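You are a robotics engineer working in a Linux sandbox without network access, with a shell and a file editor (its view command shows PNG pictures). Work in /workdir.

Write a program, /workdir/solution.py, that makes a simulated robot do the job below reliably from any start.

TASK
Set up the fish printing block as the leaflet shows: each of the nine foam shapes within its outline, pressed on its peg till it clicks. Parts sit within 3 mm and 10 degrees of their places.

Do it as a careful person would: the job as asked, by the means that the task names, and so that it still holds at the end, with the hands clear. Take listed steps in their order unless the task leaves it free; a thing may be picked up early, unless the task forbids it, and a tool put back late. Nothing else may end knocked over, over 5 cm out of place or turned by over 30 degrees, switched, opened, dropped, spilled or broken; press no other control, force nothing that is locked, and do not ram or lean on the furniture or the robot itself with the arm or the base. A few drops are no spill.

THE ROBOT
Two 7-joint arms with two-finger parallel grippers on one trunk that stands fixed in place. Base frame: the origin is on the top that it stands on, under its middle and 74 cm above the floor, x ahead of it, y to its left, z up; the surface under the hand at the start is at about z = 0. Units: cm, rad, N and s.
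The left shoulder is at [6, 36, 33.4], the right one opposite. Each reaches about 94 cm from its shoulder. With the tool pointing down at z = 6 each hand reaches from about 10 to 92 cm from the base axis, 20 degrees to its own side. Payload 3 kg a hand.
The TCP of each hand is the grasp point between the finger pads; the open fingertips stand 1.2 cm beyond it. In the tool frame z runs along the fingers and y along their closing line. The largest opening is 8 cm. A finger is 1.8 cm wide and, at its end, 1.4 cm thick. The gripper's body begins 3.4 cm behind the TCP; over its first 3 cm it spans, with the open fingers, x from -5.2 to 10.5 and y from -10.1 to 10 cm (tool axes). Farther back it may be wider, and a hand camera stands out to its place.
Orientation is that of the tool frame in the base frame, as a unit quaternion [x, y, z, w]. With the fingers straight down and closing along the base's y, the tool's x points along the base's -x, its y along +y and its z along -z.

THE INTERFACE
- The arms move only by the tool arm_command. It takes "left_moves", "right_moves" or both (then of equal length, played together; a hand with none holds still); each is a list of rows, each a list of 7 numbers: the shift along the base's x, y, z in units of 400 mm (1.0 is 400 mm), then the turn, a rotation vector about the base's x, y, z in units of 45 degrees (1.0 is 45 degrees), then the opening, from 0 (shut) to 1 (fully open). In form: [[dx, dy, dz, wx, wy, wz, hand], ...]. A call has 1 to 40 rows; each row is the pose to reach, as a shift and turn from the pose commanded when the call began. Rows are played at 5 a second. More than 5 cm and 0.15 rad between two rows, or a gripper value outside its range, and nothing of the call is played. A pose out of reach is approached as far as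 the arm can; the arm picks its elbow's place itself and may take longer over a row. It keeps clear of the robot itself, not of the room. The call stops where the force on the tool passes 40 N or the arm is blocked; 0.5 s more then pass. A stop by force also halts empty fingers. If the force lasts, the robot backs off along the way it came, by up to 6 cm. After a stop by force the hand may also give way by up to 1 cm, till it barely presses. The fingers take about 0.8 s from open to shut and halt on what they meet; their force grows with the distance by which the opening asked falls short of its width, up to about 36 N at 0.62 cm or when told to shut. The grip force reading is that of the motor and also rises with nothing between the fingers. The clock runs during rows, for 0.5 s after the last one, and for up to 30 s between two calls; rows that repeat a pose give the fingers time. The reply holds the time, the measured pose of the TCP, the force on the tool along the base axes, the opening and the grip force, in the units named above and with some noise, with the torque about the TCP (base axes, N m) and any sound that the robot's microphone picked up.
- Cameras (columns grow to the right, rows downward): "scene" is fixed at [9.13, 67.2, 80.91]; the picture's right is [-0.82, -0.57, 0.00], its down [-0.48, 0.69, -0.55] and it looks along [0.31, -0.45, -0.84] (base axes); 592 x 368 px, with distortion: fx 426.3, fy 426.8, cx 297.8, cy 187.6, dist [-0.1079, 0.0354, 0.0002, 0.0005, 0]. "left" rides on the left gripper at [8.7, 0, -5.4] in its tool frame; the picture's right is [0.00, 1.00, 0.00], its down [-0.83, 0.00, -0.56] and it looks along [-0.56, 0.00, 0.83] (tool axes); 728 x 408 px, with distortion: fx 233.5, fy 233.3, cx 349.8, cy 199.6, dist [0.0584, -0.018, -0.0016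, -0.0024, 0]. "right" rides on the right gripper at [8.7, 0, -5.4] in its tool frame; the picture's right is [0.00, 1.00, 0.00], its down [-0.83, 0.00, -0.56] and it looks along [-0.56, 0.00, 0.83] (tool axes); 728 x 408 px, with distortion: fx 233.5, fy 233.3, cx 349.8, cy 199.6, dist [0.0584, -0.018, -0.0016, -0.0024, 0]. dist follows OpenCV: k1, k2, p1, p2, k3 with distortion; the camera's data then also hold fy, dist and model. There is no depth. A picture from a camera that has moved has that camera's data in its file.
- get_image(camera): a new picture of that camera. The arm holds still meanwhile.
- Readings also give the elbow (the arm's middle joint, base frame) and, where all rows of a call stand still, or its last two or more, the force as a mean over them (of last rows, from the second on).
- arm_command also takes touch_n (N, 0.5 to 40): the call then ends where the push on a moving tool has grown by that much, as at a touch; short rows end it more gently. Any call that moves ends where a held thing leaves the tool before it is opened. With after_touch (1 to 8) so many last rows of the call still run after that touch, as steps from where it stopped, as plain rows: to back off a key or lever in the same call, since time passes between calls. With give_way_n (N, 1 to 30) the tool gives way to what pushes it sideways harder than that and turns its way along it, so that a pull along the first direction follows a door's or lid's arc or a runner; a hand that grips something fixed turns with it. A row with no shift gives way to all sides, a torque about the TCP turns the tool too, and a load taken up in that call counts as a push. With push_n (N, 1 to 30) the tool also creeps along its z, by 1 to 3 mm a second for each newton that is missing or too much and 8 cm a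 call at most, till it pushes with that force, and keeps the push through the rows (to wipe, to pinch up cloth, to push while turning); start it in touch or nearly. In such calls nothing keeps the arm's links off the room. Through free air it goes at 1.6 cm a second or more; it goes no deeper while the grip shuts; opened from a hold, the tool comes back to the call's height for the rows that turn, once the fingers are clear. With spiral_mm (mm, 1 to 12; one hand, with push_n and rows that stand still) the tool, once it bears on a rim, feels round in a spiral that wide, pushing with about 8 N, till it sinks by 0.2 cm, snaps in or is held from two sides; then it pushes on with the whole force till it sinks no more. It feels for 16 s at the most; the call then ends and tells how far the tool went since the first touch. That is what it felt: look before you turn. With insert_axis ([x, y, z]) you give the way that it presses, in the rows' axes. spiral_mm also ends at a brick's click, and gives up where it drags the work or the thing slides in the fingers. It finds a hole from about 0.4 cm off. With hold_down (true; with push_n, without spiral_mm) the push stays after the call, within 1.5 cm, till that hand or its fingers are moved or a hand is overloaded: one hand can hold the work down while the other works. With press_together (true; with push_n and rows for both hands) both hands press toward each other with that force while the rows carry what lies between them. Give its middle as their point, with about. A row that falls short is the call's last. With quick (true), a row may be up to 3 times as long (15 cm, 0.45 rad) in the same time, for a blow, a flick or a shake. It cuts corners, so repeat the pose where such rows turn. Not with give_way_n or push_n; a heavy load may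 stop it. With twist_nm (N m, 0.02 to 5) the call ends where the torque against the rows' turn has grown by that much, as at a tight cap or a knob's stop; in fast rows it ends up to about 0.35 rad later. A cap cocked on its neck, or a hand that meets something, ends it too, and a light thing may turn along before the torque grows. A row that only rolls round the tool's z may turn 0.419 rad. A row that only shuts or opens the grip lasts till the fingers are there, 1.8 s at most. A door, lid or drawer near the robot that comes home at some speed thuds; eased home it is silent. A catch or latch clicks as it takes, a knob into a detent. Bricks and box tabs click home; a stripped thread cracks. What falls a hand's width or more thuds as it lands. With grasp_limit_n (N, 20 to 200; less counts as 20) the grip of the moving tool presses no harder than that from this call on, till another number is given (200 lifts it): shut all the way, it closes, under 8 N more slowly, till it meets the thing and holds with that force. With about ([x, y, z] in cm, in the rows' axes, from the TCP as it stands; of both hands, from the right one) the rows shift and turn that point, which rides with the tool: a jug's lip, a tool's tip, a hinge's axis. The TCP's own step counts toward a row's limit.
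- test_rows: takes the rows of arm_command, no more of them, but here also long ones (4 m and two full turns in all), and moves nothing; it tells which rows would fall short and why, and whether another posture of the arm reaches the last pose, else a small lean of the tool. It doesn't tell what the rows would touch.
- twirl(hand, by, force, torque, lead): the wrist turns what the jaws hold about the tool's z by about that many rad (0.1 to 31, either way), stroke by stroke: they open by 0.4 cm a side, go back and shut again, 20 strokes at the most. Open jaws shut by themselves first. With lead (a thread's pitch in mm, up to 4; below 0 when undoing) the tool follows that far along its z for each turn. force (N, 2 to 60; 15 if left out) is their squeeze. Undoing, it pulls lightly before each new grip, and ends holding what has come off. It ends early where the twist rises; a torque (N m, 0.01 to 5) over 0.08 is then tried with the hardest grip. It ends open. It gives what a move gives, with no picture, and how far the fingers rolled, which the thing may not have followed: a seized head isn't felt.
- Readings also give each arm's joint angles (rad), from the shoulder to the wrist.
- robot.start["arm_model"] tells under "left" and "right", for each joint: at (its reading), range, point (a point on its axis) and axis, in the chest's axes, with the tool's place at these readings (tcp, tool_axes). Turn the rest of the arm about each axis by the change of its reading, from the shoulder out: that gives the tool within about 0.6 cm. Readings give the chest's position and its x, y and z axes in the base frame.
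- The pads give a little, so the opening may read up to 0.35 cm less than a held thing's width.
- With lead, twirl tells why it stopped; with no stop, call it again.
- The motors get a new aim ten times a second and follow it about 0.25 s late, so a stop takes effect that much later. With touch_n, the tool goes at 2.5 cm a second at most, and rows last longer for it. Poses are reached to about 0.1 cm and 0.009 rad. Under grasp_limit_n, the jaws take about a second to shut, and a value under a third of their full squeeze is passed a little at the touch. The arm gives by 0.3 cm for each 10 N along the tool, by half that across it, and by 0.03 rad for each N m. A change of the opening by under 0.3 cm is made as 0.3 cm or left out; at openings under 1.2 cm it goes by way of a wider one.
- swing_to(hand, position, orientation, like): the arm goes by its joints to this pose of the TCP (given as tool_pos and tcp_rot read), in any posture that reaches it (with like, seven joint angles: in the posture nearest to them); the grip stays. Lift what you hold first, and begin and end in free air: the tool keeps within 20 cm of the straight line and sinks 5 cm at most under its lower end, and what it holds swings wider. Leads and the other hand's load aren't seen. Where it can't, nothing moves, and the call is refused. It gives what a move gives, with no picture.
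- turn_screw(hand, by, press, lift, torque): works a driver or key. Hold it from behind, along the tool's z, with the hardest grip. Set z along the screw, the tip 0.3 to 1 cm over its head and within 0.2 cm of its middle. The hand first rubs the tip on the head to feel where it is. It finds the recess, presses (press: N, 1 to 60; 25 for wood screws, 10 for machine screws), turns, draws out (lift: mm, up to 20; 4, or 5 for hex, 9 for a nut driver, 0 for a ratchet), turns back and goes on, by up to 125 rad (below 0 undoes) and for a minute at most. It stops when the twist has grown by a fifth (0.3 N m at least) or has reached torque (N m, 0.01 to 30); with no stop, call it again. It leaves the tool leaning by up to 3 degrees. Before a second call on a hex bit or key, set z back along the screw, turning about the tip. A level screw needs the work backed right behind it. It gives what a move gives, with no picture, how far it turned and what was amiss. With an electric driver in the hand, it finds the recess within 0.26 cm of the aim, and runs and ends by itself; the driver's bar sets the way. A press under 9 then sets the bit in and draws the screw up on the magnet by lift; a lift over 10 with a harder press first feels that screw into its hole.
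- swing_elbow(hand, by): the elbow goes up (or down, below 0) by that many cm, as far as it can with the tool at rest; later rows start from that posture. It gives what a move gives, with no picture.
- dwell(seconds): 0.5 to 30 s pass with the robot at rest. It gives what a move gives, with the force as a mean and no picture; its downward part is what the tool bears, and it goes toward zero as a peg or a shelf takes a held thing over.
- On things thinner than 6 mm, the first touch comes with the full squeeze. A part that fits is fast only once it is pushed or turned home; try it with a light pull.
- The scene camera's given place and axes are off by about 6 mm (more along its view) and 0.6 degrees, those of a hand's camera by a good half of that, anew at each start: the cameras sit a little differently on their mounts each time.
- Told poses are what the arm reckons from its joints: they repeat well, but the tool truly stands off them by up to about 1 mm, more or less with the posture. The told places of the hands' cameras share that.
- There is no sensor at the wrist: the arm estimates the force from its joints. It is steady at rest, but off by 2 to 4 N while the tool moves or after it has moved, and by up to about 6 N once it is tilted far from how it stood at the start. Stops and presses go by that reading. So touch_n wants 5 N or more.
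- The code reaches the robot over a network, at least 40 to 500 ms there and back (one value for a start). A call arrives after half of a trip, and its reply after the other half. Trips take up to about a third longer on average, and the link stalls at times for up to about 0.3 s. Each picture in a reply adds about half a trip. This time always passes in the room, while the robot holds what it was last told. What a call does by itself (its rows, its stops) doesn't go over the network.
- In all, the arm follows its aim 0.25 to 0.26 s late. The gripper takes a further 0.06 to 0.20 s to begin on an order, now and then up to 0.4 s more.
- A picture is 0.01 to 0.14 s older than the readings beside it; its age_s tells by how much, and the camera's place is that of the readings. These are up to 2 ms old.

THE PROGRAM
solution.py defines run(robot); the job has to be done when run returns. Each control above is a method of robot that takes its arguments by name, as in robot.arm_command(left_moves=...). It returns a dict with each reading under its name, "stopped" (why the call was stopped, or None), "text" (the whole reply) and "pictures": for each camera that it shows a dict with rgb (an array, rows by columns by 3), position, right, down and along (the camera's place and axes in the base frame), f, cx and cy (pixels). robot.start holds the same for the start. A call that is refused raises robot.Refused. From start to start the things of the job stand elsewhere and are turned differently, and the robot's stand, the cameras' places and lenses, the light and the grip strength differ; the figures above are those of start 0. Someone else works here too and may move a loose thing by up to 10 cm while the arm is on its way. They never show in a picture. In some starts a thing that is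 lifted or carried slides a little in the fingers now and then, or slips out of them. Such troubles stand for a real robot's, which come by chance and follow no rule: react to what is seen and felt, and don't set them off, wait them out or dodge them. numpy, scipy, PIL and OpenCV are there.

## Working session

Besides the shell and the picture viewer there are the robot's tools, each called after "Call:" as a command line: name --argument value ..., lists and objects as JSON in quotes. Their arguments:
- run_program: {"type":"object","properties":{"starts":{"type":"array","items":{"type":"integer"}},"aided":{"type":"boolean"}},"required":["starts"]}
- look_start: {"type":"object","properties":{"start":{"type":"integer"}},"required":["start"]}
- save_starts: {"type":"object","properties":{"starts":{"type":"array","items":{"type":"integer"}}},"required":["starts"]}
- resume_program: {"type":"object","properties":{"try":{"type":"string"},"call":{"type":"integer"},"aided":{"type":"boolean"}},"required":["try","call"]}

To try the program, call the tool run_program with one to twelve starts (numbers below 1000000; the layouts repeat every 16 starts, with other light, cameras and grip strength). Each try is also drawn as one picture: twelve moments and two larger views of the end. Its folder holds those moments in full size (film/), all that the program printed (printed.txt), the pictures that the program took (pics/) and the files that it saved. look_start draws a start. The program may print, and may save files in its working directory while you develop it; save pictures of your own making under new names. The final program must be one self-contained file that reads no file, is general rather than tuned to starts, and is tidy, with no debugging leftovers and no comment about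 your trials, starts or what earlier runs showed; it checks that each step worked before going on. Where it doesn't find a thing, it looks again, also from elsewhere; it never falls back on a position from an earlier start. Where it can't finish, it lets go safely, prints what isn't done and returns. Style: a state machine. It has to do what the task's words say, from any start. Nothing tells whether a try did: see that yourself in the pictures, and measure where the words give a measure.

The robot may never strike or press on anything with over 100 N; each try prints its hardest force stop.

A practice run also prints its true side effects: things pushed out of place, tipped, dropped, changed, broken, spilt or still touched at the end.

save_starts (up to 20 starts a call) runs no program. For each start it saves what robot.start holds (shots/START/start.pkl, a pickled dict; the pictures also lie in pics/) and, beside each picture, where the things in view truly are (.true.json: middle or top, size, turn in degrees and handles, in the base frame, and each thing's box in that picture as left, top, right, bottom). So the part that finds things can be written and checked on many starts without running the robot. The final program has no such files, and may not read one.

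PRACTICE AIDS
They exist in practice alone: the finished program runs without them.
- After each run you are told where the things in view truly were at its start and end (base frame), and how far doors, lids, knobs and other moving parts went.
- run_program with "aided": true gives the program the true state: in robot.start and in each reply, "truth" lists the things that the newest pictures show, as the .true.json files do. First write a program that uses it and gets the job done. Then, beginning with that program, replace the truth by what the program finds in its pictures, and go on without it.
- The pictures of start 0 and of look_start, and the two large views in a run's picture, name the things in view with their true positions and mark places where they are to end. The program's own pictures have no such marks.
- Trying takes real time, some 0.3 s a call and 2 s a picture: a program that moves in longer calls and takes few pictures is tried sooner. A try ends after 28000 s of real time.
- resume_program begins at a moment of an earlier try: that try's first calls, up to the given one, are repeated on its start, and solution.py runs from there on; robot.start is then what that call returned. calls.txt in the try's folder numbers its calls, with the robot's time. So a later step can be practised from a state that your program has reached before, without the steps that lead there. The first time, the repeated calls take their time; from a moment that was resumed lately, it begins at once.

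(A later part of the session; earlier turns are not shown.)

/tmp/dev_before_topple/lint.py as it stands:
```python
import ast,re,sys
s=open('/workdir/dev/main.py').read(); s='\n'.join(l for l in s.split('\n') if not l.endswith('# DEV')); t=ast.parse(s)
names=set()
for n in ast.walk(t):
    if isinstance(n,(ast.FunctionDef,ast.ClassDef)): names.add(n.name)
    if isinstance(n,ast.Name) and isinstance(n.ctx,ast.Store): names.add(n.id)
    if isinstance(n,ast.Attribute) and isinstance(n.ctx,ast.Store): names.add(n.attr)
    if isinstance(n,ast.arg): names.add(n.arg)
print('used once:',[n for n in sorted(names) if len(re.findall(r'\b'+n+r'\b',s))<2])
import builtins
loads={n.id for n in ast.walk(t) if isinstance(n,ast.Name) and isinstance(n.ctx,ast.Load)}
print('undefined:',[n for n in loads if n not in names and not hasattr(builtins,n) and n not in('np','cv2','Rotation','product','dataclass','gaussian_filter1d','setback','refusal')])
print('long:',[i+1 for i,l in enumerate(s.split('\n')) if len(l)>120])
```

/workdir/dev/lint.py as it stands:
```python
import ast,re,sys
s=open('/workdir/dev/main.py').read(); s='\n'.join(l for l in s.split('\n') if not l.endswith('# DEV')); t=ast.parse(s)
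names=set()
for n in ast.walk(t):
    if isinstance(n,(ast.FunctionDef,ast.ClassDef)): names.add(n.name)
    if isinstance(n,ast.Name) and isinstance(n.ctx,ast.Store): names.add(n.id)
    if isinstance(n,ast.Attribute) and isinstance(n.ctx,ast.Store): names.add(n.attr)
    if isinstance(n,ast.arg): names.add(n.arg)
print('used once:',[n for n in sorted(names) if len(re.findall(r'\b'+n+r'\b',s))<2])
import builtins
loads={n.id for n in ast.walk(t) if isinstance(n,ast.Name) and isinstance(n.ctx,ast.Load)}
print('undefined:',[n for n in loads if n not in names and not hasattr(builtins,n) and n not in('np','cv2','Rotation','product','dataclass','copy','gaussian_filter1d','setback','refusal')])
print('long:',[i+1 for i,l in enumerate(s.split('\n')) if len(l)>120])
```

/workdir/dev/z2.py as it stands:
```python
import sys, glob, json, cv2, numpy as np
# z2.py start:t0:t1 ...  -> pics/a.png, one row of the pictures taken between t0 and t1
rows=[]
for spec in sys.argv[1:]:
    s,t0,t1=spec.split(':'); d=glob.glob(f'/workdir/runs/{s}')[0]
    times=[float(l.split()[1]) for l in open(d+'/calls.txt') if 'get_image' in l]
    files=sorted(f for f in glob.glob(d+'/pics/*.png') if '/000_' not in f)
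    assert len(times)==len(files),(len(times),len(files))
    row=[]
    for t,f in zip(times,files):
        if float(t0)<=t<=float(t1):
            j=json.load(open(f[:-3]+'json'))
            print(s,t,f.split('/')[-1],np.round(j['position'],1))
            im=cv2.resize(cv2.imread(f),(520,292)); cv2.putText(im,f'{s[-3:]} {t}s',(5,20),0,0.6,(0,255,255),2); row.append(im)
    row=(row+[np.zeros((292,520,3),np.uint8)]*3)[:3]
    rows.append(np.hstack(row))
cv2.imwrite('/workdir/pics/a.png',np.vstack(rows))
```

Call:
run_program --starts '[412,413,414,415,1217,2310,3407,4506,5601,6708,7803,8904]'

```text
start 412: the program ran to its end; ended at 351 s after 263 calls; force stops 0; side effects: none; picture: runs/039_start412/film.png
truly, at the start (base frame, cm): printing block middle [29.8, -4.5, 1.7], turned 135.0 degrees; fish head middle [41.2, -34.3, 0.9], turned 78.0 degrees; yellow stripe middle [55.5, 20.6, 0.9], turned 177.0 degrees; red stripe middle [36.5, -26.7, 0.9], turned -103.0 degrees; green stripe middle [37.8, 31.0, 0.9], turned 151.0 degrees; fish tail middle [43.5, 19.4, 0.9], turned -126.0 degrees; large fin middle [24.4, -28.7, 0.9], turned 86.0 degrees; small fin middle [33.8, 20.2, 0.9], turned 107.0 degrees; bubble middle [54.0, -14.1, 0.9], turned 17.0 degrees; bubble middle [32.3, -33.9, 0.9], turned 86.0 degrees; printing block leaflet middle [67.7, -6.1, 13.3], turned -92.0 degrees
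truly, at the end (base frame, cm): printing block middle [29.8, -4.5, 1.7], turned 135.0 degrees; fish head middle [34.5, -9.3, 3.5], turned 134.0 degrees; yellow stripe middle [32.0, -6.7, 3.5], turned 134.0 degrees; red stripe middle [29.8, -4.5, 3.5], turned -45.0 degrees; green stripe middle [27.3, -1.9, 3.5], turned 135.0 degrees; fish tail middle [24.1, 1.3, 3.5], turned 136.0 degrees; large fin middle [26.2, -7.5, 3.5], turned 134.0 degrees; small fin middle [32.8, -1.0, 3.5], turned 135.0 degrees; bubble middle [31.2, -14.2, 3.5], turned -8.0 degrees; bubble middle [35.4, -14.5, 3.5], turned 100.0 degrees
 350.5 s  All nine shapes are pressed home.

start 413: the program ran to its end; ended at 440 s after 310 calls; force stops 1, the hardest at 40 N; side effects: none; picture: runs/039_start413/film.png
truly, at the start (base frame, cm): printing block middle [26.6, 3.6, 1.7], turned -127.0 degrees; fish head middle [46.2, -21.3, 0.9], turned 73.0 degrees; yellow stripe middle [42.1, 27.0, 0.9], turned 4.0 degrees; red stripe middle [46.5, -11.5, 0.9], turned -39.0 degrees; green stripe middle [24.7, 23.8, 0.9], turned -90.0 degrees; fish tail middle [51.8, 42.6, 0.9], turned 159.0 degrees; large fin middle [41.5, -28.9, 0.9], turned -148.0 degrees; small fin middle [38.1, 46.4, 0.9], turned -132.0 degrees; bubble middle [54.0, -32.9, 0.9], turned 139.0 degrees; bubble middle [32.1, -19.6, 0.9], turned 81.0 degrees; printing block leaflet middle [61.4, 1.7, 13.3], turned -92.0 degrees
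truly, at the end (base frame, cm): printing block middle [26.5, 3.4, 1.7], turned -128.0 degrees; fish head middle [30.5, 8.6, 3.5], turned -127.0 degrees; yellow stripe middle [28.3, 5.8, 3.5], turned -124.0 degrees; red stripe middle [26.5, 3.4, 3.5], turned -127.0 degrees; green stripe middle [24.3, 0.5, 3.5], turned -128.0 degrees; fish tail middle [21.5, -3.1, 3.5], turned -128.0 degrees; large fin middle [30.0, 0.2, 3.5], turned -128.0 degrees; small fin middle [22.6, 5.9, 3.5], turned -127.0 degrees; bubble middle [35.6, 10.2, 3.5], turned -169.0 degrees; bubble middle [35.8, 6.0, 3.5], turned 93.0 degrees
 188.9 s  Setback in grasp: the fingers shut to 0.0 cm, not 5.8
 439.5 s  All nine shapes are pressed home.

start 414: the program ran to its end; ended at 416 s after 277 calls; force stops 0; side effects: none; picture: runs/039_start414/film.png
truly, at the start (base frame, cm): printing block middle [39.9, 9.9, 1.7], turned 179.0 degrees; fish head middle [45.1, -32.5, 0.9], turned 146.0 degrees; yellow stripe middle [41.1, 42.2, 0.9], turned -71.0 degrees; red stripe middle [40.4, -6.3, 0.9], turned -149.0 degrees; green stripe middle [45.7, 27.6, 0.9], turned 147.0 degrees; fish tail middle [35.3, 30.7, 0.9], turned 157.0 degrees; large fin middle [29.9, -5.6, 0.9], turned -147.0 degrees; bubble middle [36.1, -19.4, 0.9], turned -127.0 degrees; bubble middle [23.6, -12.9, 0.9], turned -138.0 degrees; printing block leaflet middle [66.8, 10.9, 13.3], turned -92.0 degrees
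truly, at the end (base frame, cm): printing block middle [39.9, 9.9, 1.7], turned 179.0 degrees; fish head middle [46.6, 9.8, 3.5], turned 179.0 degrees; yellow stripe middle [43.0, 9.8, 3.5], turned 178.0 degrees; red stripe middle [39.9, 9.9, 3.5], turned 179.0 degrees; green stripe middle [36.3, 10.0, 3.5], turned 179.0 degrees; fish tail middle [31.7, 10.1, 3.5], turned 179.0 degrees; large fin middle [39.4, 5.2, 3.5], turned 178.0 degrees; small fin middle [39.6, 14.5, 3.5], turned -1.0 degrees; bubble middle [50.8, 6.5, 3.5], turned -109.0 degrees; bubble middle [47.6, 3.9, 3.5], turned -99.0 degrees
 415.6 s  All nine shapes are pressed home.

start 415: the program ran to its end; ended at 495 s after 304 calls; force stops 0; side effects: none; picture: runs/039_start415/film.png
truly, at the start (base frame, cm): printing block middle [22.1, -8.7, 1.7], turned 62.0 degrees; fish head middle [42.2, -5.9, 0.9], turned 145.0 degrees; yellow stripe middle [27.7, 16.3, 0.9], turned 31.0 degrees; red stripe middle [34.1, -42.4, 0.9], turned 107.0 degrees; green stripe middle [50.6, 30.5, 0.9], turned 18.0 degrees; fish tail middle [40.8, 10.1, 0.9], turned 178.0 degrees; large fin middle [26.8, -34.7, 0.9], turned -157.0 degrees; small fin middle [40.5, 26.9, 0.9], turned 31.0 degrees; bubble middle [43.1, -18.3, 0.9], turned 113.0 degrees; bubble middle [51.4, -15.3, 0.9], turned 114.0 degrees; printing block leaflet middle [66.2, -10.4, 13.3], turned -87.0 degrees
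truly, at the end (base frame, cm): printing block middle [22.2, -8.8, 1.7], turned 62.0 degrees; fish head middle [19.1, -14.7, 3.5], turned 62.0 degrees; yellow stripe middle [20.8, -11.5, 3.5], turned 62.0 degrees; red stripe middle [22.2, -8.8, 3.5], turned 62.0 degrees; green stripe middle [23.9, -5.5, 3.5], turned 62.0 degrees; fish tail middle [26.0, -1.5, 3.5], turned 62.0 degrees; large fin middle [18.2, -6.2, 3.5], turned -117.0 degrees; small fin middle [26.4, -10.5, 3.5], turned 62.0 degrees; bubble middle [14.3, -17.1, 3.5], turned 96.0 degrees; bubble middle [13.4, -13.0, 3.5], turned 36.0 degrees
  63.1 s  Setback in grasp: the fingers shut to 0.0 cm, not 3.5
 495.2 s  All nine shapes are pressed home.

start 1217: the program ran to its end; ended at 469 s after 300 calls; force stops 0; side effects: none; picture: runs/039_start1217/film.png
truly, at the start (base frame, cm): printing block middle [23.3, 0.0, 1.7], turned 94.0 degrees; fish head middle [40.9, -19.7, 0.9], turned 115.0 degrees; yellow stripe middle [46.1, 11.0, 0.9], turned 59.0 degrees; red stripe middle [37.4, -29.1, 0.9], turned -86.0 degrees; green stripe middle [37.9, 25.8, 0.9], turned -79.0 degrees; fish tail middle [18.1, 28.6, 0.9], turned 177.0 degrees; large fin middle [26.6, -36.9, 0.9], turned -93.0 degrees; small fin middle [16.5, 19.9, 0.9], turned -18.0 degrees; bubble middle [38.5, -1.8, 0.9], turned -135.0 degrees; bubble middle [36.4, -13.7, 0.9], turned -11.0 degrees; printing block leaflet middle [63.6, 0.1, 13.3], turned -84.0 degrees
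truly, at the end (base frame, cm): printing block middle [23.3, 0.0, 1.7], turned 94.0 degrees; fish head middle [23.8, -6.7, 3.5], turned 93.0 degrees; yellow stripe middle [23.5, -3.1, 3.5], turned 95.0 degrees; red stripe middle [23.3, 0.0, 3.5], turned -85.0 degrees; green stripe middle [23.0, 3.6, 3.5], turned 94.0 degrees; fish tail middle [22.7, 8.1, 3.5], turned 95.0 degrees; large fin middle [18.6, 0.0, 3.5], turned -86.0 degrees; small fin middle [27.8, 0.7, 3.5], turned -86.0 degrees; bubble middle [18.1, -8.2, 3.5], turned 179.0 degrees; bubble middle [21.0, -11.2, 3.5], turned -37.0 degrees
 343.3 s  Setback in grasp: the fingers shut to 0.0 cm, not 4.1
 468.8 s  All nine shapes are pressed home.

start 2310: the program ran to its end; ended at 492 s after 314 calls; force stops 1, the hardest at 40 N; side effects: none; picture: runs/039_start2310/film.png
truly, at the start (base frame, cm): printing block middle [31.3, -2.5, 1.7], turned -81.0 degrees; fish head middle [35.6, -21.2, 0.9], turned -1.0 degrees; yellow stripe middle [35.4, 16.6, 0.9], turned 60.0 degrees; red stripe middle [47.9, -5.0, 0.9], turned 93.0 degrees; green stripe middle [47.0, 3.8, 0.9], turned -138.0 degrees; fish tail middle [14.5, 26.5, 0.9], turned -103.0 degrees; large fin middle [25.0, -25.1, 0.9], turned -110.0 degrees; small fin middle [30.7, 27.1, 0.9], turned 130.0 degrees; bubble middle [9.8, -9.1, 0.9], turned -42.0 degrees; bubble middle [27.3, -34.2, 0.9], turned -5.0 degrees; printing block leaflet middle [62.8, -8.0, 13.3], turned -92.0 degrees
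truly, at the end (base frame, cm): printing block middle [31.3, -2.5, 1.7], turned -81.0 degrees; fish head middle [30.2, 4.1, 3.5], turned -81.0 degrees; yellow stripe middle [30.8, 0.5, 3.5], turned -81.0 degrees; red stripe middle [31.3, -2.5, 3.5], turned 100.0 degrees; green stripe middle [31.9, -6.1, 3.5], turned -81.0 degrees; fish tail middle [32.6, -10.6, 3.5], turned -81.0 degrees; large fin middle [36.0, -2.1, 3.5], turned -81.0 degrees; small fin middle [26.8, -3.6, 3.5], turned 100.0 degrees; bubble middle [35.8, 6.2, 3.5], turned -23.0 degrees; bubble middle [32.6, 8.9, 3.5], turned 54.0 degrees
  97.6 s  Setback in approach: no free way
 491.5 s  All nine shapes are pressed home.

start 3407: the program ran to its end; ended at 430 s after 310 calls; force stops 0; side effects: none; picture: runs/039_start3407/film.png
truly, at the start (base frame, cm): printing block middle [22.1, -8.7, 1.7], turned 62.0 degrees; fish head middle [42.2, -5.9, 0.9], turned 145.0 degrees; yellow stripe middle [27.7, 16.3, 0.9], turned 31.0 degrees; red stripe middle [34.1, -42.4, 0.9], turned 106.0 degrees; green stripe middle [50.6, 30.5, 0.9], turned 18.0 degrees; fish tail middle [40.8, 10.1, 0.9], turned 178.0 degrees; large fin middle [26.8, -34.7, 0.9], turned -157.0 degrees; small fin middle [40.5, 26.9, 0.9], turned 31.0 degrees; bubble middle [43.1, -18.3, 0.9], turned 113.0 degrees; bubble middle [51.4, -15.3, 0.9], turned 114.0 degrees; printing block leaflet middle [66.2, -10.4, 13.3], turned -87.0 degrees
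truly, at the end (base frame, cm): printing block middle [22.2, -8.8, 1.7], turned 62.0 degrees; fish head middle [19.1, -14.7, 3.5], turned 63.0 degrees; yellow stripe middle [20.7, -11.5, 3.5], turned 62.0 degrees; red stripe middle [22.2, -8.8, 3.5], turned 64.0 degrees; green stripe middle [23.9, -5.5, 3.5], turned 62.0 degrees; fish tail middle [26.0, -1.5, 3.5], turned 62.0 degrees; large fin middle [18.2, -6.2, 3.5], turned -118.0 degrees; small fin middle [26.4, -10.6, 3.5], turned 63.0 degrees; bubble middle [14.3, -17.1, 3.5], turned 96.0 degrees; bubble middle [13.4, -13.0, 3.5], turned 36.0 degrees
 307.0 s  Setback in grasp: the fingers shut to 0.0 cm, not 4.1
 429.6 s  All nine shapes are pressed home.

start 4506: the program ran to its end; ended at 485 s after 312 calls; force stops 0; side effects: none; picture: runs/039_start4506/film.png
truly, at the start (base frame, cm): printing block middle [34.2, -5.9, 1.7], turned -26.0 degrees; fish head middle [35.2, -31.1, 0.9], turned 166.0 degrees; yellow stripe middle [18.7, 24.9, 0.9], turned -96.0 degrees; red stripe middle [33.6, -47.3, 0.9], turned -141.0 degrees; green stripe middle [33.0, 39.2, 0.9], turned -31.0 degrees; fish tail middle [37.3, 14.4, 0.9], turned 35.0 degrees; large fin middle [22.6, -27.2, 0.9], turned 98.0 degrees; small fin middle [10.7, -6.6, 0.9], turned -44.0 degrees; bubble middle [40.9, -23.1, 0.9], turned -127.0 degrees; bubble middle [11.4, -19.5, 0.9], turned -54.0 degrees; printing block leaflet middle [62.3, -1.8, 13.3], turned -89.0 degrees
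truly, at the end (base frame, cm): printing block middle [34.2, -5.9, 1.7], turned -26.0 degrees; fish head middle [28.3, -3.0, 3.5], turned -26.0 degrees; yellow stripe middle [31.5, -4.6, 3.5], turned -26.0 degrees; red stripe middle [34.2, -5.9, 3.5], turned 154.0 degrees; green stripe middle [37.5, -7.5, 3.5], turned -26.0 degrees; fish tail middle [41.6, -9.5, 3.5], turned -26.0 degrees; large fin middle [36.7, -1.9, 3.5], turned 154.0 degrees; small fin middle [32.6, -10.2, 3.5], turned -26.0 degrees; bubble middle [25.7, 1.7, 3.5], turned -113.0 degrees; bubble middle [29.8, 2.7, 3.5], turned 0.0 degrees
 484.8 s  All nine shapes are pressed home.

start 5601: the program ran to its end; ended at 474 s after 293 calls; force stops 0; side effects: none; picture: runs/039_start5601/film.png
truly, at the start (base frame, cm): printing block middle [23.3, 0.0, 1.7], turned 94.0 degrees; fish head middle [40.9, -19.7, 0.9], turned 115.0 degrees; yellow stripe middle [46.1, 11.0, 0.9], turned 59.0 degrees; red stripe middle [37.4, -29.1, 0.9], turned -86.0 degrees; green stripe middle [37.9, 25.8, 0.9], turned -79.0 degrees; fish tail middle [18.1, 28.6, 0.9], turned 177.0 degrees; large fin middle [26.6, -36.9, 0.9], turned -93.0 degrees; small fin middle [16.5, 19.9, 0.9], turned -18.0 degrees; bubble middle [38.5, -1.8, 0.9], turned -135.0 degrees; bubble middle [36.4, -13.7, 0.9], turned -11.0 degrees; printing block leaflet middle [63.6, 0.1, 13.3], turned -84.0 degrees
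truly, at the end (base frame, cm): printing block middle [23.2, 0.3, 1.7], turned 94.0 degrees; fish head middle [23.7, -6.3, 3.5], turned 94.0 degrees; yellow stripe middle [23.5, -2.8, 3.5], turned 94.0 degrees; red stripe middle [23.2, 0.3, 3.5], turned -86.0 degrees; green stripe middle [23.0, 3.9, 3.5], turned 94.0 degrees; fish tail middle [22.6, 8.5, 3.5], turned 95.0 degrees; large fin middle [18.5, 0.3, 3.5], turned -86.0 degrees; small fin middle [27.8, 1.0, 3.5], turned -86.0 degrees; bubble middle [18.0, -7.9, 3.5], turned 180.0 degrees; bubble middle [21.0, -10.9, 3.5], turned -38.0 degrees
 474.0 s  All nine shapes are pressed home.

start 6708: the program ran to its end; ended at 515 s after 313 calls; force stops 0; side effects: none; picture: runs/039_start6708/film.png
truly, at the start (base frame, cm): printing block middle [26.0, -2.1, 1.7], turned -121.0 degrees; fish head middle [27.5, -29.2, 0.9], turned 83.0 degrees; yellow stripe middle [48.3, 18.4, 0.9], turned -164.0 degrees; red stripe middle [49.1, -40.6, 0.9], turned -48.0 degrees; fish tail middle [62.2, 22.7, 0.9], turned 100.0 degrees; large fin middle [34.3, -35.0, 0.9], turned -78.0 degrees; bubble middle [23.7, -36.5, 0.9], turned -97.0 degrees; bubble middle [49.0, -16.6, 0.9], turned 48.0 degrees; printing block leaflet middle [66.4, -11.4, 13.3], turned -91.0 degrees
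truly, at the end (base frame, cm): printing block middle [26.0, -2.2, 1.7], turned -121.0 degrees; fish head middle [29.4, 3.5, 3.5], turned -121.0 degrees; yellow stripe middle [27.6, 0.4, 3.5], turned -122.0 degrees; red stripe middle [26.0, -2.2, 3.5], turned -121.0 degrees; green stripe middle [24.1, -5.3, 3.5], turned -121.0 degrees; fish tail middle [21.8, -9.2, 3.5], turned -121.0 degrees; large fin middle [29.8, -5.0, 3.5], turned -121.0 degrees; small fin middle [21.9, -0.1, 3.5], turned 59.0 degrees; bubble middle [35.0, 1.5, 3.5], turned -39.0 degrees; bubble middle [34.4, 5.6, 3.5], turned 47.0 degrees
 201.7 s  Setback in carry: stopped in row 6 (right hand): the held thing left the tool; the commanded pose is now the measured one
 514.7 s  All nine shapes are pressed home.

start 7803: the program ran to its end; ended at 523 s after 320 calls; force stops 0; side effects: none; picture: runs/039_start7803/film.png
truly, at the start (base frame, cm): printing block middle [35.5, -14.7, 1.7], turned -89.0 degrees; fish head middle [50.6, -12.6, 0.9], turned -56.0 degrees; yellow stripe middle [25.9, 25.1, 0.9], turned 17.0 degrees; red stripe middle [37.1, -44.1, 0.9], turned 167.0 degrees; green stripe middle [35.3, 8.0, 0.9], turned 131.0 degrees; fish tail middle [50.9, 26.9, 0.9], turned -179.0 degrees; large fin middle [49.6, -52.7, 0.9], turned -44.0 degrees; small fin middle [22.6, -1.9, 0.9], turned 174.0 degrees; bubble middle [17.4, -10.3, 0.9], turned 84.0 degrees; bubble middle [34.6, -32.4, 0.9], turned 80.0 degrees; printing block leaflet middle [65.2, -6.4, 13.3], turned -88.0 degrees
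truly, at the end (base frame, cm): printing block middle [35.6, -14.7, 1.7], turned -89.0 degrees; fish head middle [35.5, -8.1, 3.5], turned -89.0 degrees; yellow stripe middle [35.5, -11.7, 3.5], turned -89.0 degrees; red stripe middle [35.6, -14.7, 3.5], turned 91.0 degrees; green stripe middle [35.6, -18.4, 3.5], turned -89.0 degrees; fish tail middle [35.7, -22.9, 3.5], turned -89.0 degrees; large fin middle [40.3, -15.1, 3.5], turned -89.0 degrees; small fin middle [31.0, -15.2, 3.5], turned -90.0 degrees; bubble middle [41.2, -6.8, 3.5], turned 135.0 degrees; bubble middle [38.5, -3.7, 3.5], turned 112.0 degrees
 425.4 s  Setback in grasp: the fingers shut to 0.0 cm, not 2.6
 522.4 s  All nine shapes are pressed home.

start 8904: the program ran to its end; ended at 454 s after 321 calls; force stops 0; side effects: none; picture: runs/039_start8904/film.png
truly, at the start (base frame, cm): printing block middle [34.5, -7.0, 1.7], turned -97.0 degrees; fish head middle [51.6, -29.5, 0.9], turned 2.0 degrees; yellow stripe middle [47.0, 30.0, 0.9], turned -7.0 degrees; red stripe middle [40.9, -40.1, 0.9], turned -24.0 degrees; green stripe middle [36.1, 23.8, 0.9], turned 32.0 degrees; fish tail middle [49.2, -1.4, 0.9], turned 106.0 degrees; large fin middle [49.1, -51.3, 0.9], turned -102.0 degrees; small fin middle [16.2, -5.5, 0.9], turned 92.0 degrees; bubble middle [47.4, -36.7, 0.9], turned -138.0 degrees; bubble middle [31.0, -30.0, 0.9], turned 38.0 degrees; printing block leaflet middle [66.8, -7.4, 13.3], turned -89.0 degrees
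truly, at the end (base frame, cm): printing block middle [34.5, -7.0, 1.7], turned -97.0 degrees; fish head middle [35.3, -0.4, 3.5], turned -96.0 degrees; yellow stripe middle [34.9, -4.0, 3.5], turned -97.0 degrees; red stripe middle [34.5, -7.0, 3.5], turned -97.0 degrees; green stripe middle [34.1, -10.7, 3.5], turned -95.0 degrees; fish tail middle [33.6, -15.2, 3.5], turned -96.0 degrees; large fin middle [39.1, -8.0, 3.5], turned -97.0 degrees; small fin middle [29.9, -6.9, 3.5], turned -96.0 degrees; bubble middle [41.2, 0.0, 3.5], turned -70.0 degrees; bubble middle [38.9, 3.5, 3.5], turned 63.0 degrees
 136.3 s  Setback in carry: stopped in row 9 (left hand): the held thing left the tool; the commanded pose is now the measured one
 403.5 s  Setback in carry: stopped in row 3 (right hand): the held thing left the tool; the commanded pose is now the measured one
 454.4 s  All nine shapes are pressed home.
```

```bash
cd /workdir/dev; python - <<'EOF'
s=open('z1.py').read()
i=s.index('D={'); j=s.index('}\nP=')
D='''D={
412:"29.8 -4.5 135|34.5 -9.3 134|32.0 -6.7 134|29.8 -4.5 -45|27.3 -1.9 135|24.1 1.3 136|26.2 -7.5 134|32.8 -1.0 135|31.2 -14.2 0|35.4 -14.5 0",
413:"26.5 3.4 -128|30.5 8.6 -127|28.3 5.8 -124|26.5 3.4 -127|24.3 0.5 -128|21.5 -3.1 -128|30.0 0.2 -128|22.6 5.9 -127|35.6 10.2 0|35.8 6.0 0",
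414:"39.9 9.9 179|46.6 9.8 179|43.0 9.8 178|39.9 9.9 179|36.3 10.0 179|31.7 10.1 179|39.4 5.2 178|39.6 14.5 -1|50.8 6.5 0|47.6 3.9 0",
415:"22.2 -8.8 62|19.1 -14.7 62|20.8 -11.5 62|22.2 -8.8 62|23.9 -5.5 62|26.0 -1.5 62|18.2 -6.2 -117|26.4 -10.5 62|14.3 -17.1 0|13.4 -13.0 0",
1217:"23.3 0.0 94|23.8 -6.7 93|23.5 -3.1 95|23.3 0.0 -85|23.0 3.6 94|22.7 8.1 95|18.6 0.0 -86|27.8 0.7 -86|18.1 -8.2 0|21.0 -11.2 0",
2310:"31.3 -2.5 -81|30.2 4.1 -81|30.8 0.5 -81|31.3 -2.5 100|31.9 -6.1 -81|32.6 -10.6 -81|36.0 -2.1 -81|26.8 -3.6 100|35.8 6.2 0|32.6 8.9 0",
3407:"22.2 -8.8 62|19.1 -14.7 63|20.7 -11.5 62|22.2 -8.8 64|23.9 -5.5 62|26.0 -1.5 62|18.2 -6.2 -118|26.4 -10.6 63|14.3 -17.1 0|13.4 -13.0 0",
4506:"34.2 -5.9 -26|28.3 -3.0 -26|31.5 -4.6 -26|34.2 -5.9 154|37.5 -7.5 -26|41.6 -9.5 -26|36.7 -1.9 154|32.6 -10.2 -26|25.7 1.7 0|29.8 2.7 0",
5601:"23.2 0.3 94|23.7 -6.3 94|23.5 -2.8 94|23.2 0.3 -86|23.0 3.9 94|22.6 8.5 95|18.5 0.3 -86|27.8 1.0 -86|18.0 -7.9 0|21.0 -10.9 0",
6708:"26.0 -2.2 -121|29.4 3.5 -121|27.6 0.4 -122|26.0 -2.2 -121|24.1 -5.3 -121|21.8 -9.2 -121|29.8 -5.0 -121|21.9 -0.1 59|35.0 1.5 0|34.4 5.6 0",
7803:"35.6 -14.7 -89|35.5 -8.1 -89|35.5 -11.7 -89|35.6 -14.7 91|35.6 -18.4 -89|35.7 -22.9 -89|40.3 -15.1 -89|31.0 -15.2 -90|41.2 -6.8 0|38.5 -3.7 0",
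8904:"34.5 -7.0 -97|35.3 -0.4 -96|34.9 -4.0 -97|34.5 -7.0 -97|34.1 -10.7 -95|33.6 -15.2 -96|39.1 -8.0 -97|29.9 -6.9 -96|41.2 0.0 0|38.9 3.5 0",
'''
open('z1c.py','w').write(s[:i]+D+s[j:])
EOF
python z1c.py; cd ..; md5sum solution.py dev/candidate_038.py; python dev/lint.py
python - <<'EOF'
import glob, cv2, numpy as np
ims=[]
for d in sorted(glob.glob('/workdir/runs/039_start*')):
    f=sorted(glob.glob(d+'/pics/*.png'))[-1]
    im=cv2.resize(cv2.imread(f),(420,236)); cv2.putText(im,d.split('start')[-1],(5,20),0,0.6,(0,255,255),2); ims.append(im)
cv2.imwrite('/workdir/pics/a.png',np.vstack([np.hstack(ims[i:i+3]) for i in range(0,12,3)]))
EOF
cat runs/039_start413/printed.txt | cut -c1-200; head -5 runs/039_start413/calls.txt; grep -il "40 N\|force" runs/039_start413/*.txt
```

```text
412 worst mm 1.0 worst deg 1
413 worst mm 1.2 worst deg 4
414 worst mm 1.2 worst deg 1
415 worst mm 1.2 worst deg 1
1217 worst mm 0.8 worst deg 1
2310 worst mm 0.9 worst deg 1
3407 worst mm 0.8 worst deg 2
4506 worst mm 0.9 worst deg 0
5601 worst mm 1.3 worst deg 1
6708 worst mm 0.9 worst deg 1
7803 worst mm 0.8 worst deg 1
8904 worst mm 1.2 worst deg 2
ce60a4a7f9dad1275d352612bb46ff2b  solution.py
ce60a4a7f9dad1275d352612bb46ff2b  dev/candidate_038.py
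used once: []
undefined: []
long: []
 188.9 s  Setback in grasp: the fingers shut to 0.0 cm, not 5.8
 439.5 s  All nine shapes are pressed home.
1 1.4 s arm_command
2 2.6 s arm_command
3 4.6 s swing_to
4 6.7 s swing_to
5 6.7 s get_image
```

View /workdir/pics/a.png

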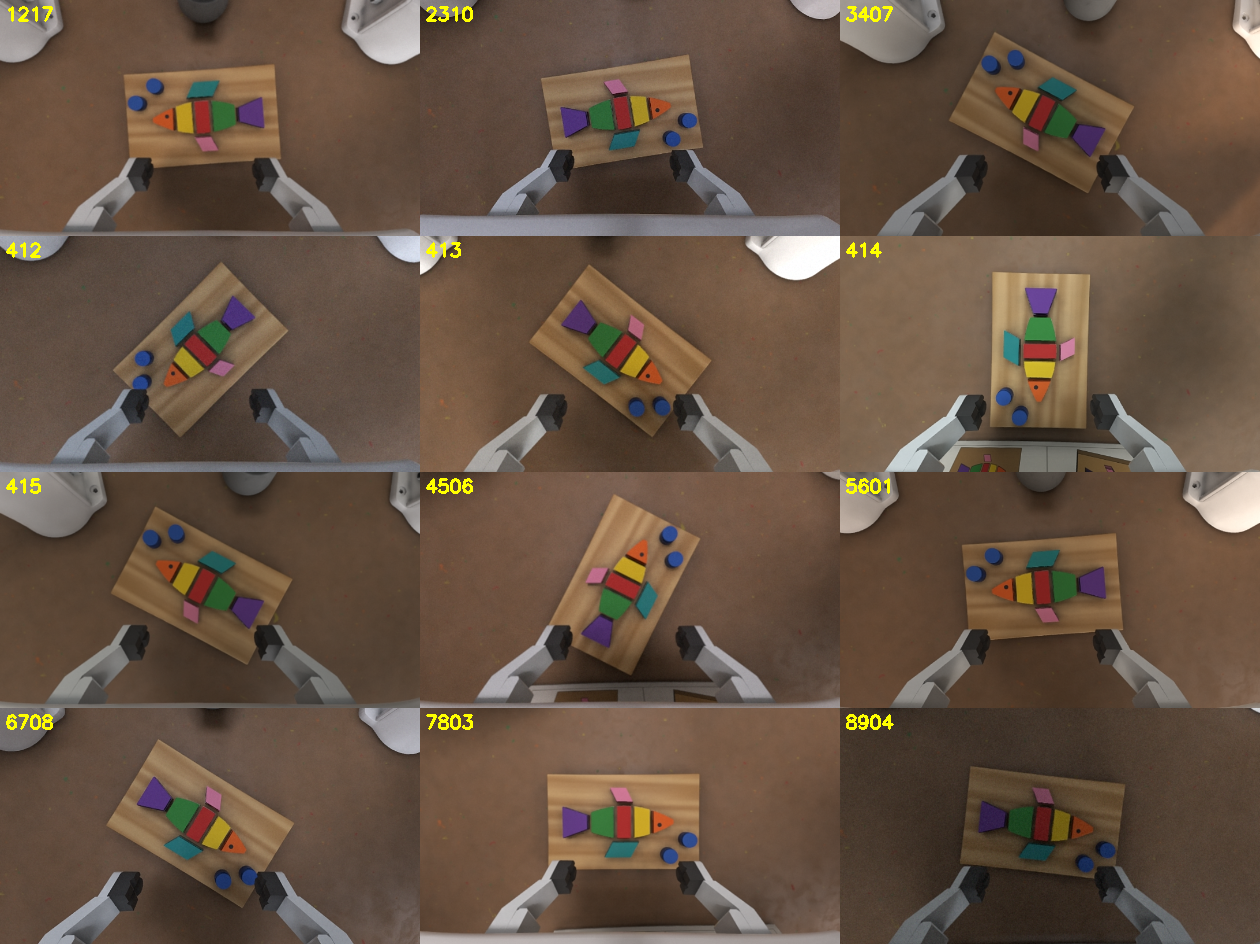

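```bash
cd /workdir/dev; awk '$2>38 && $2<80' ../runs/038_start407/calls.txt | tr '\n' ';' | cut -c1-900; echo; python z2.py 038_start407:40:75
```

```text
28 41.0 s swing_to;29 41.1 s get_image;30 43.6 s swing_to;31 43.7 s get_image;32 48.4 s swing_to;33 48.5 s get_image;34 50.1 s arm_command;35 51.7 s arm_command;36 52.9 s arm_command;37 55.5 s arm_command;38 57.1 s arm_command;39 58.5 s arm_command;40 60.1 s arm_command;41 62.4 s swing_to;42 64.7 s swing_to;43 64.8 s get_image;44 67.7 s swing_to;45 69.8 s swing_to;46 69.9 s get_image;47 72.3 s swing_to;48 74.1 s swing_to;49 77.0 s swing_to;50 79.1 s swing_to;51 79.2 s get_image;

038_start407 41.1 035_right.png [21.8 -4.  18. ]
038_start407 43.7 038_right.png [16.4  2.1 15.7]
038_start407 48.5 040_right.png [32.1 -6.1 16.4]
038_start407 64.8 053_right.png [28.1  2.  40.5]
038_start407 69.9 057_right.png [27.6  2.  23.5]
```

View /workdir/pics/a.png

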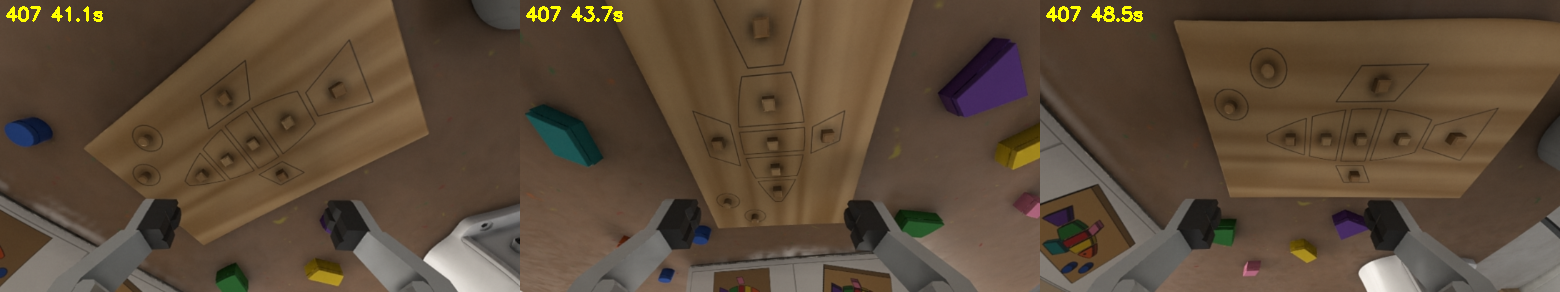

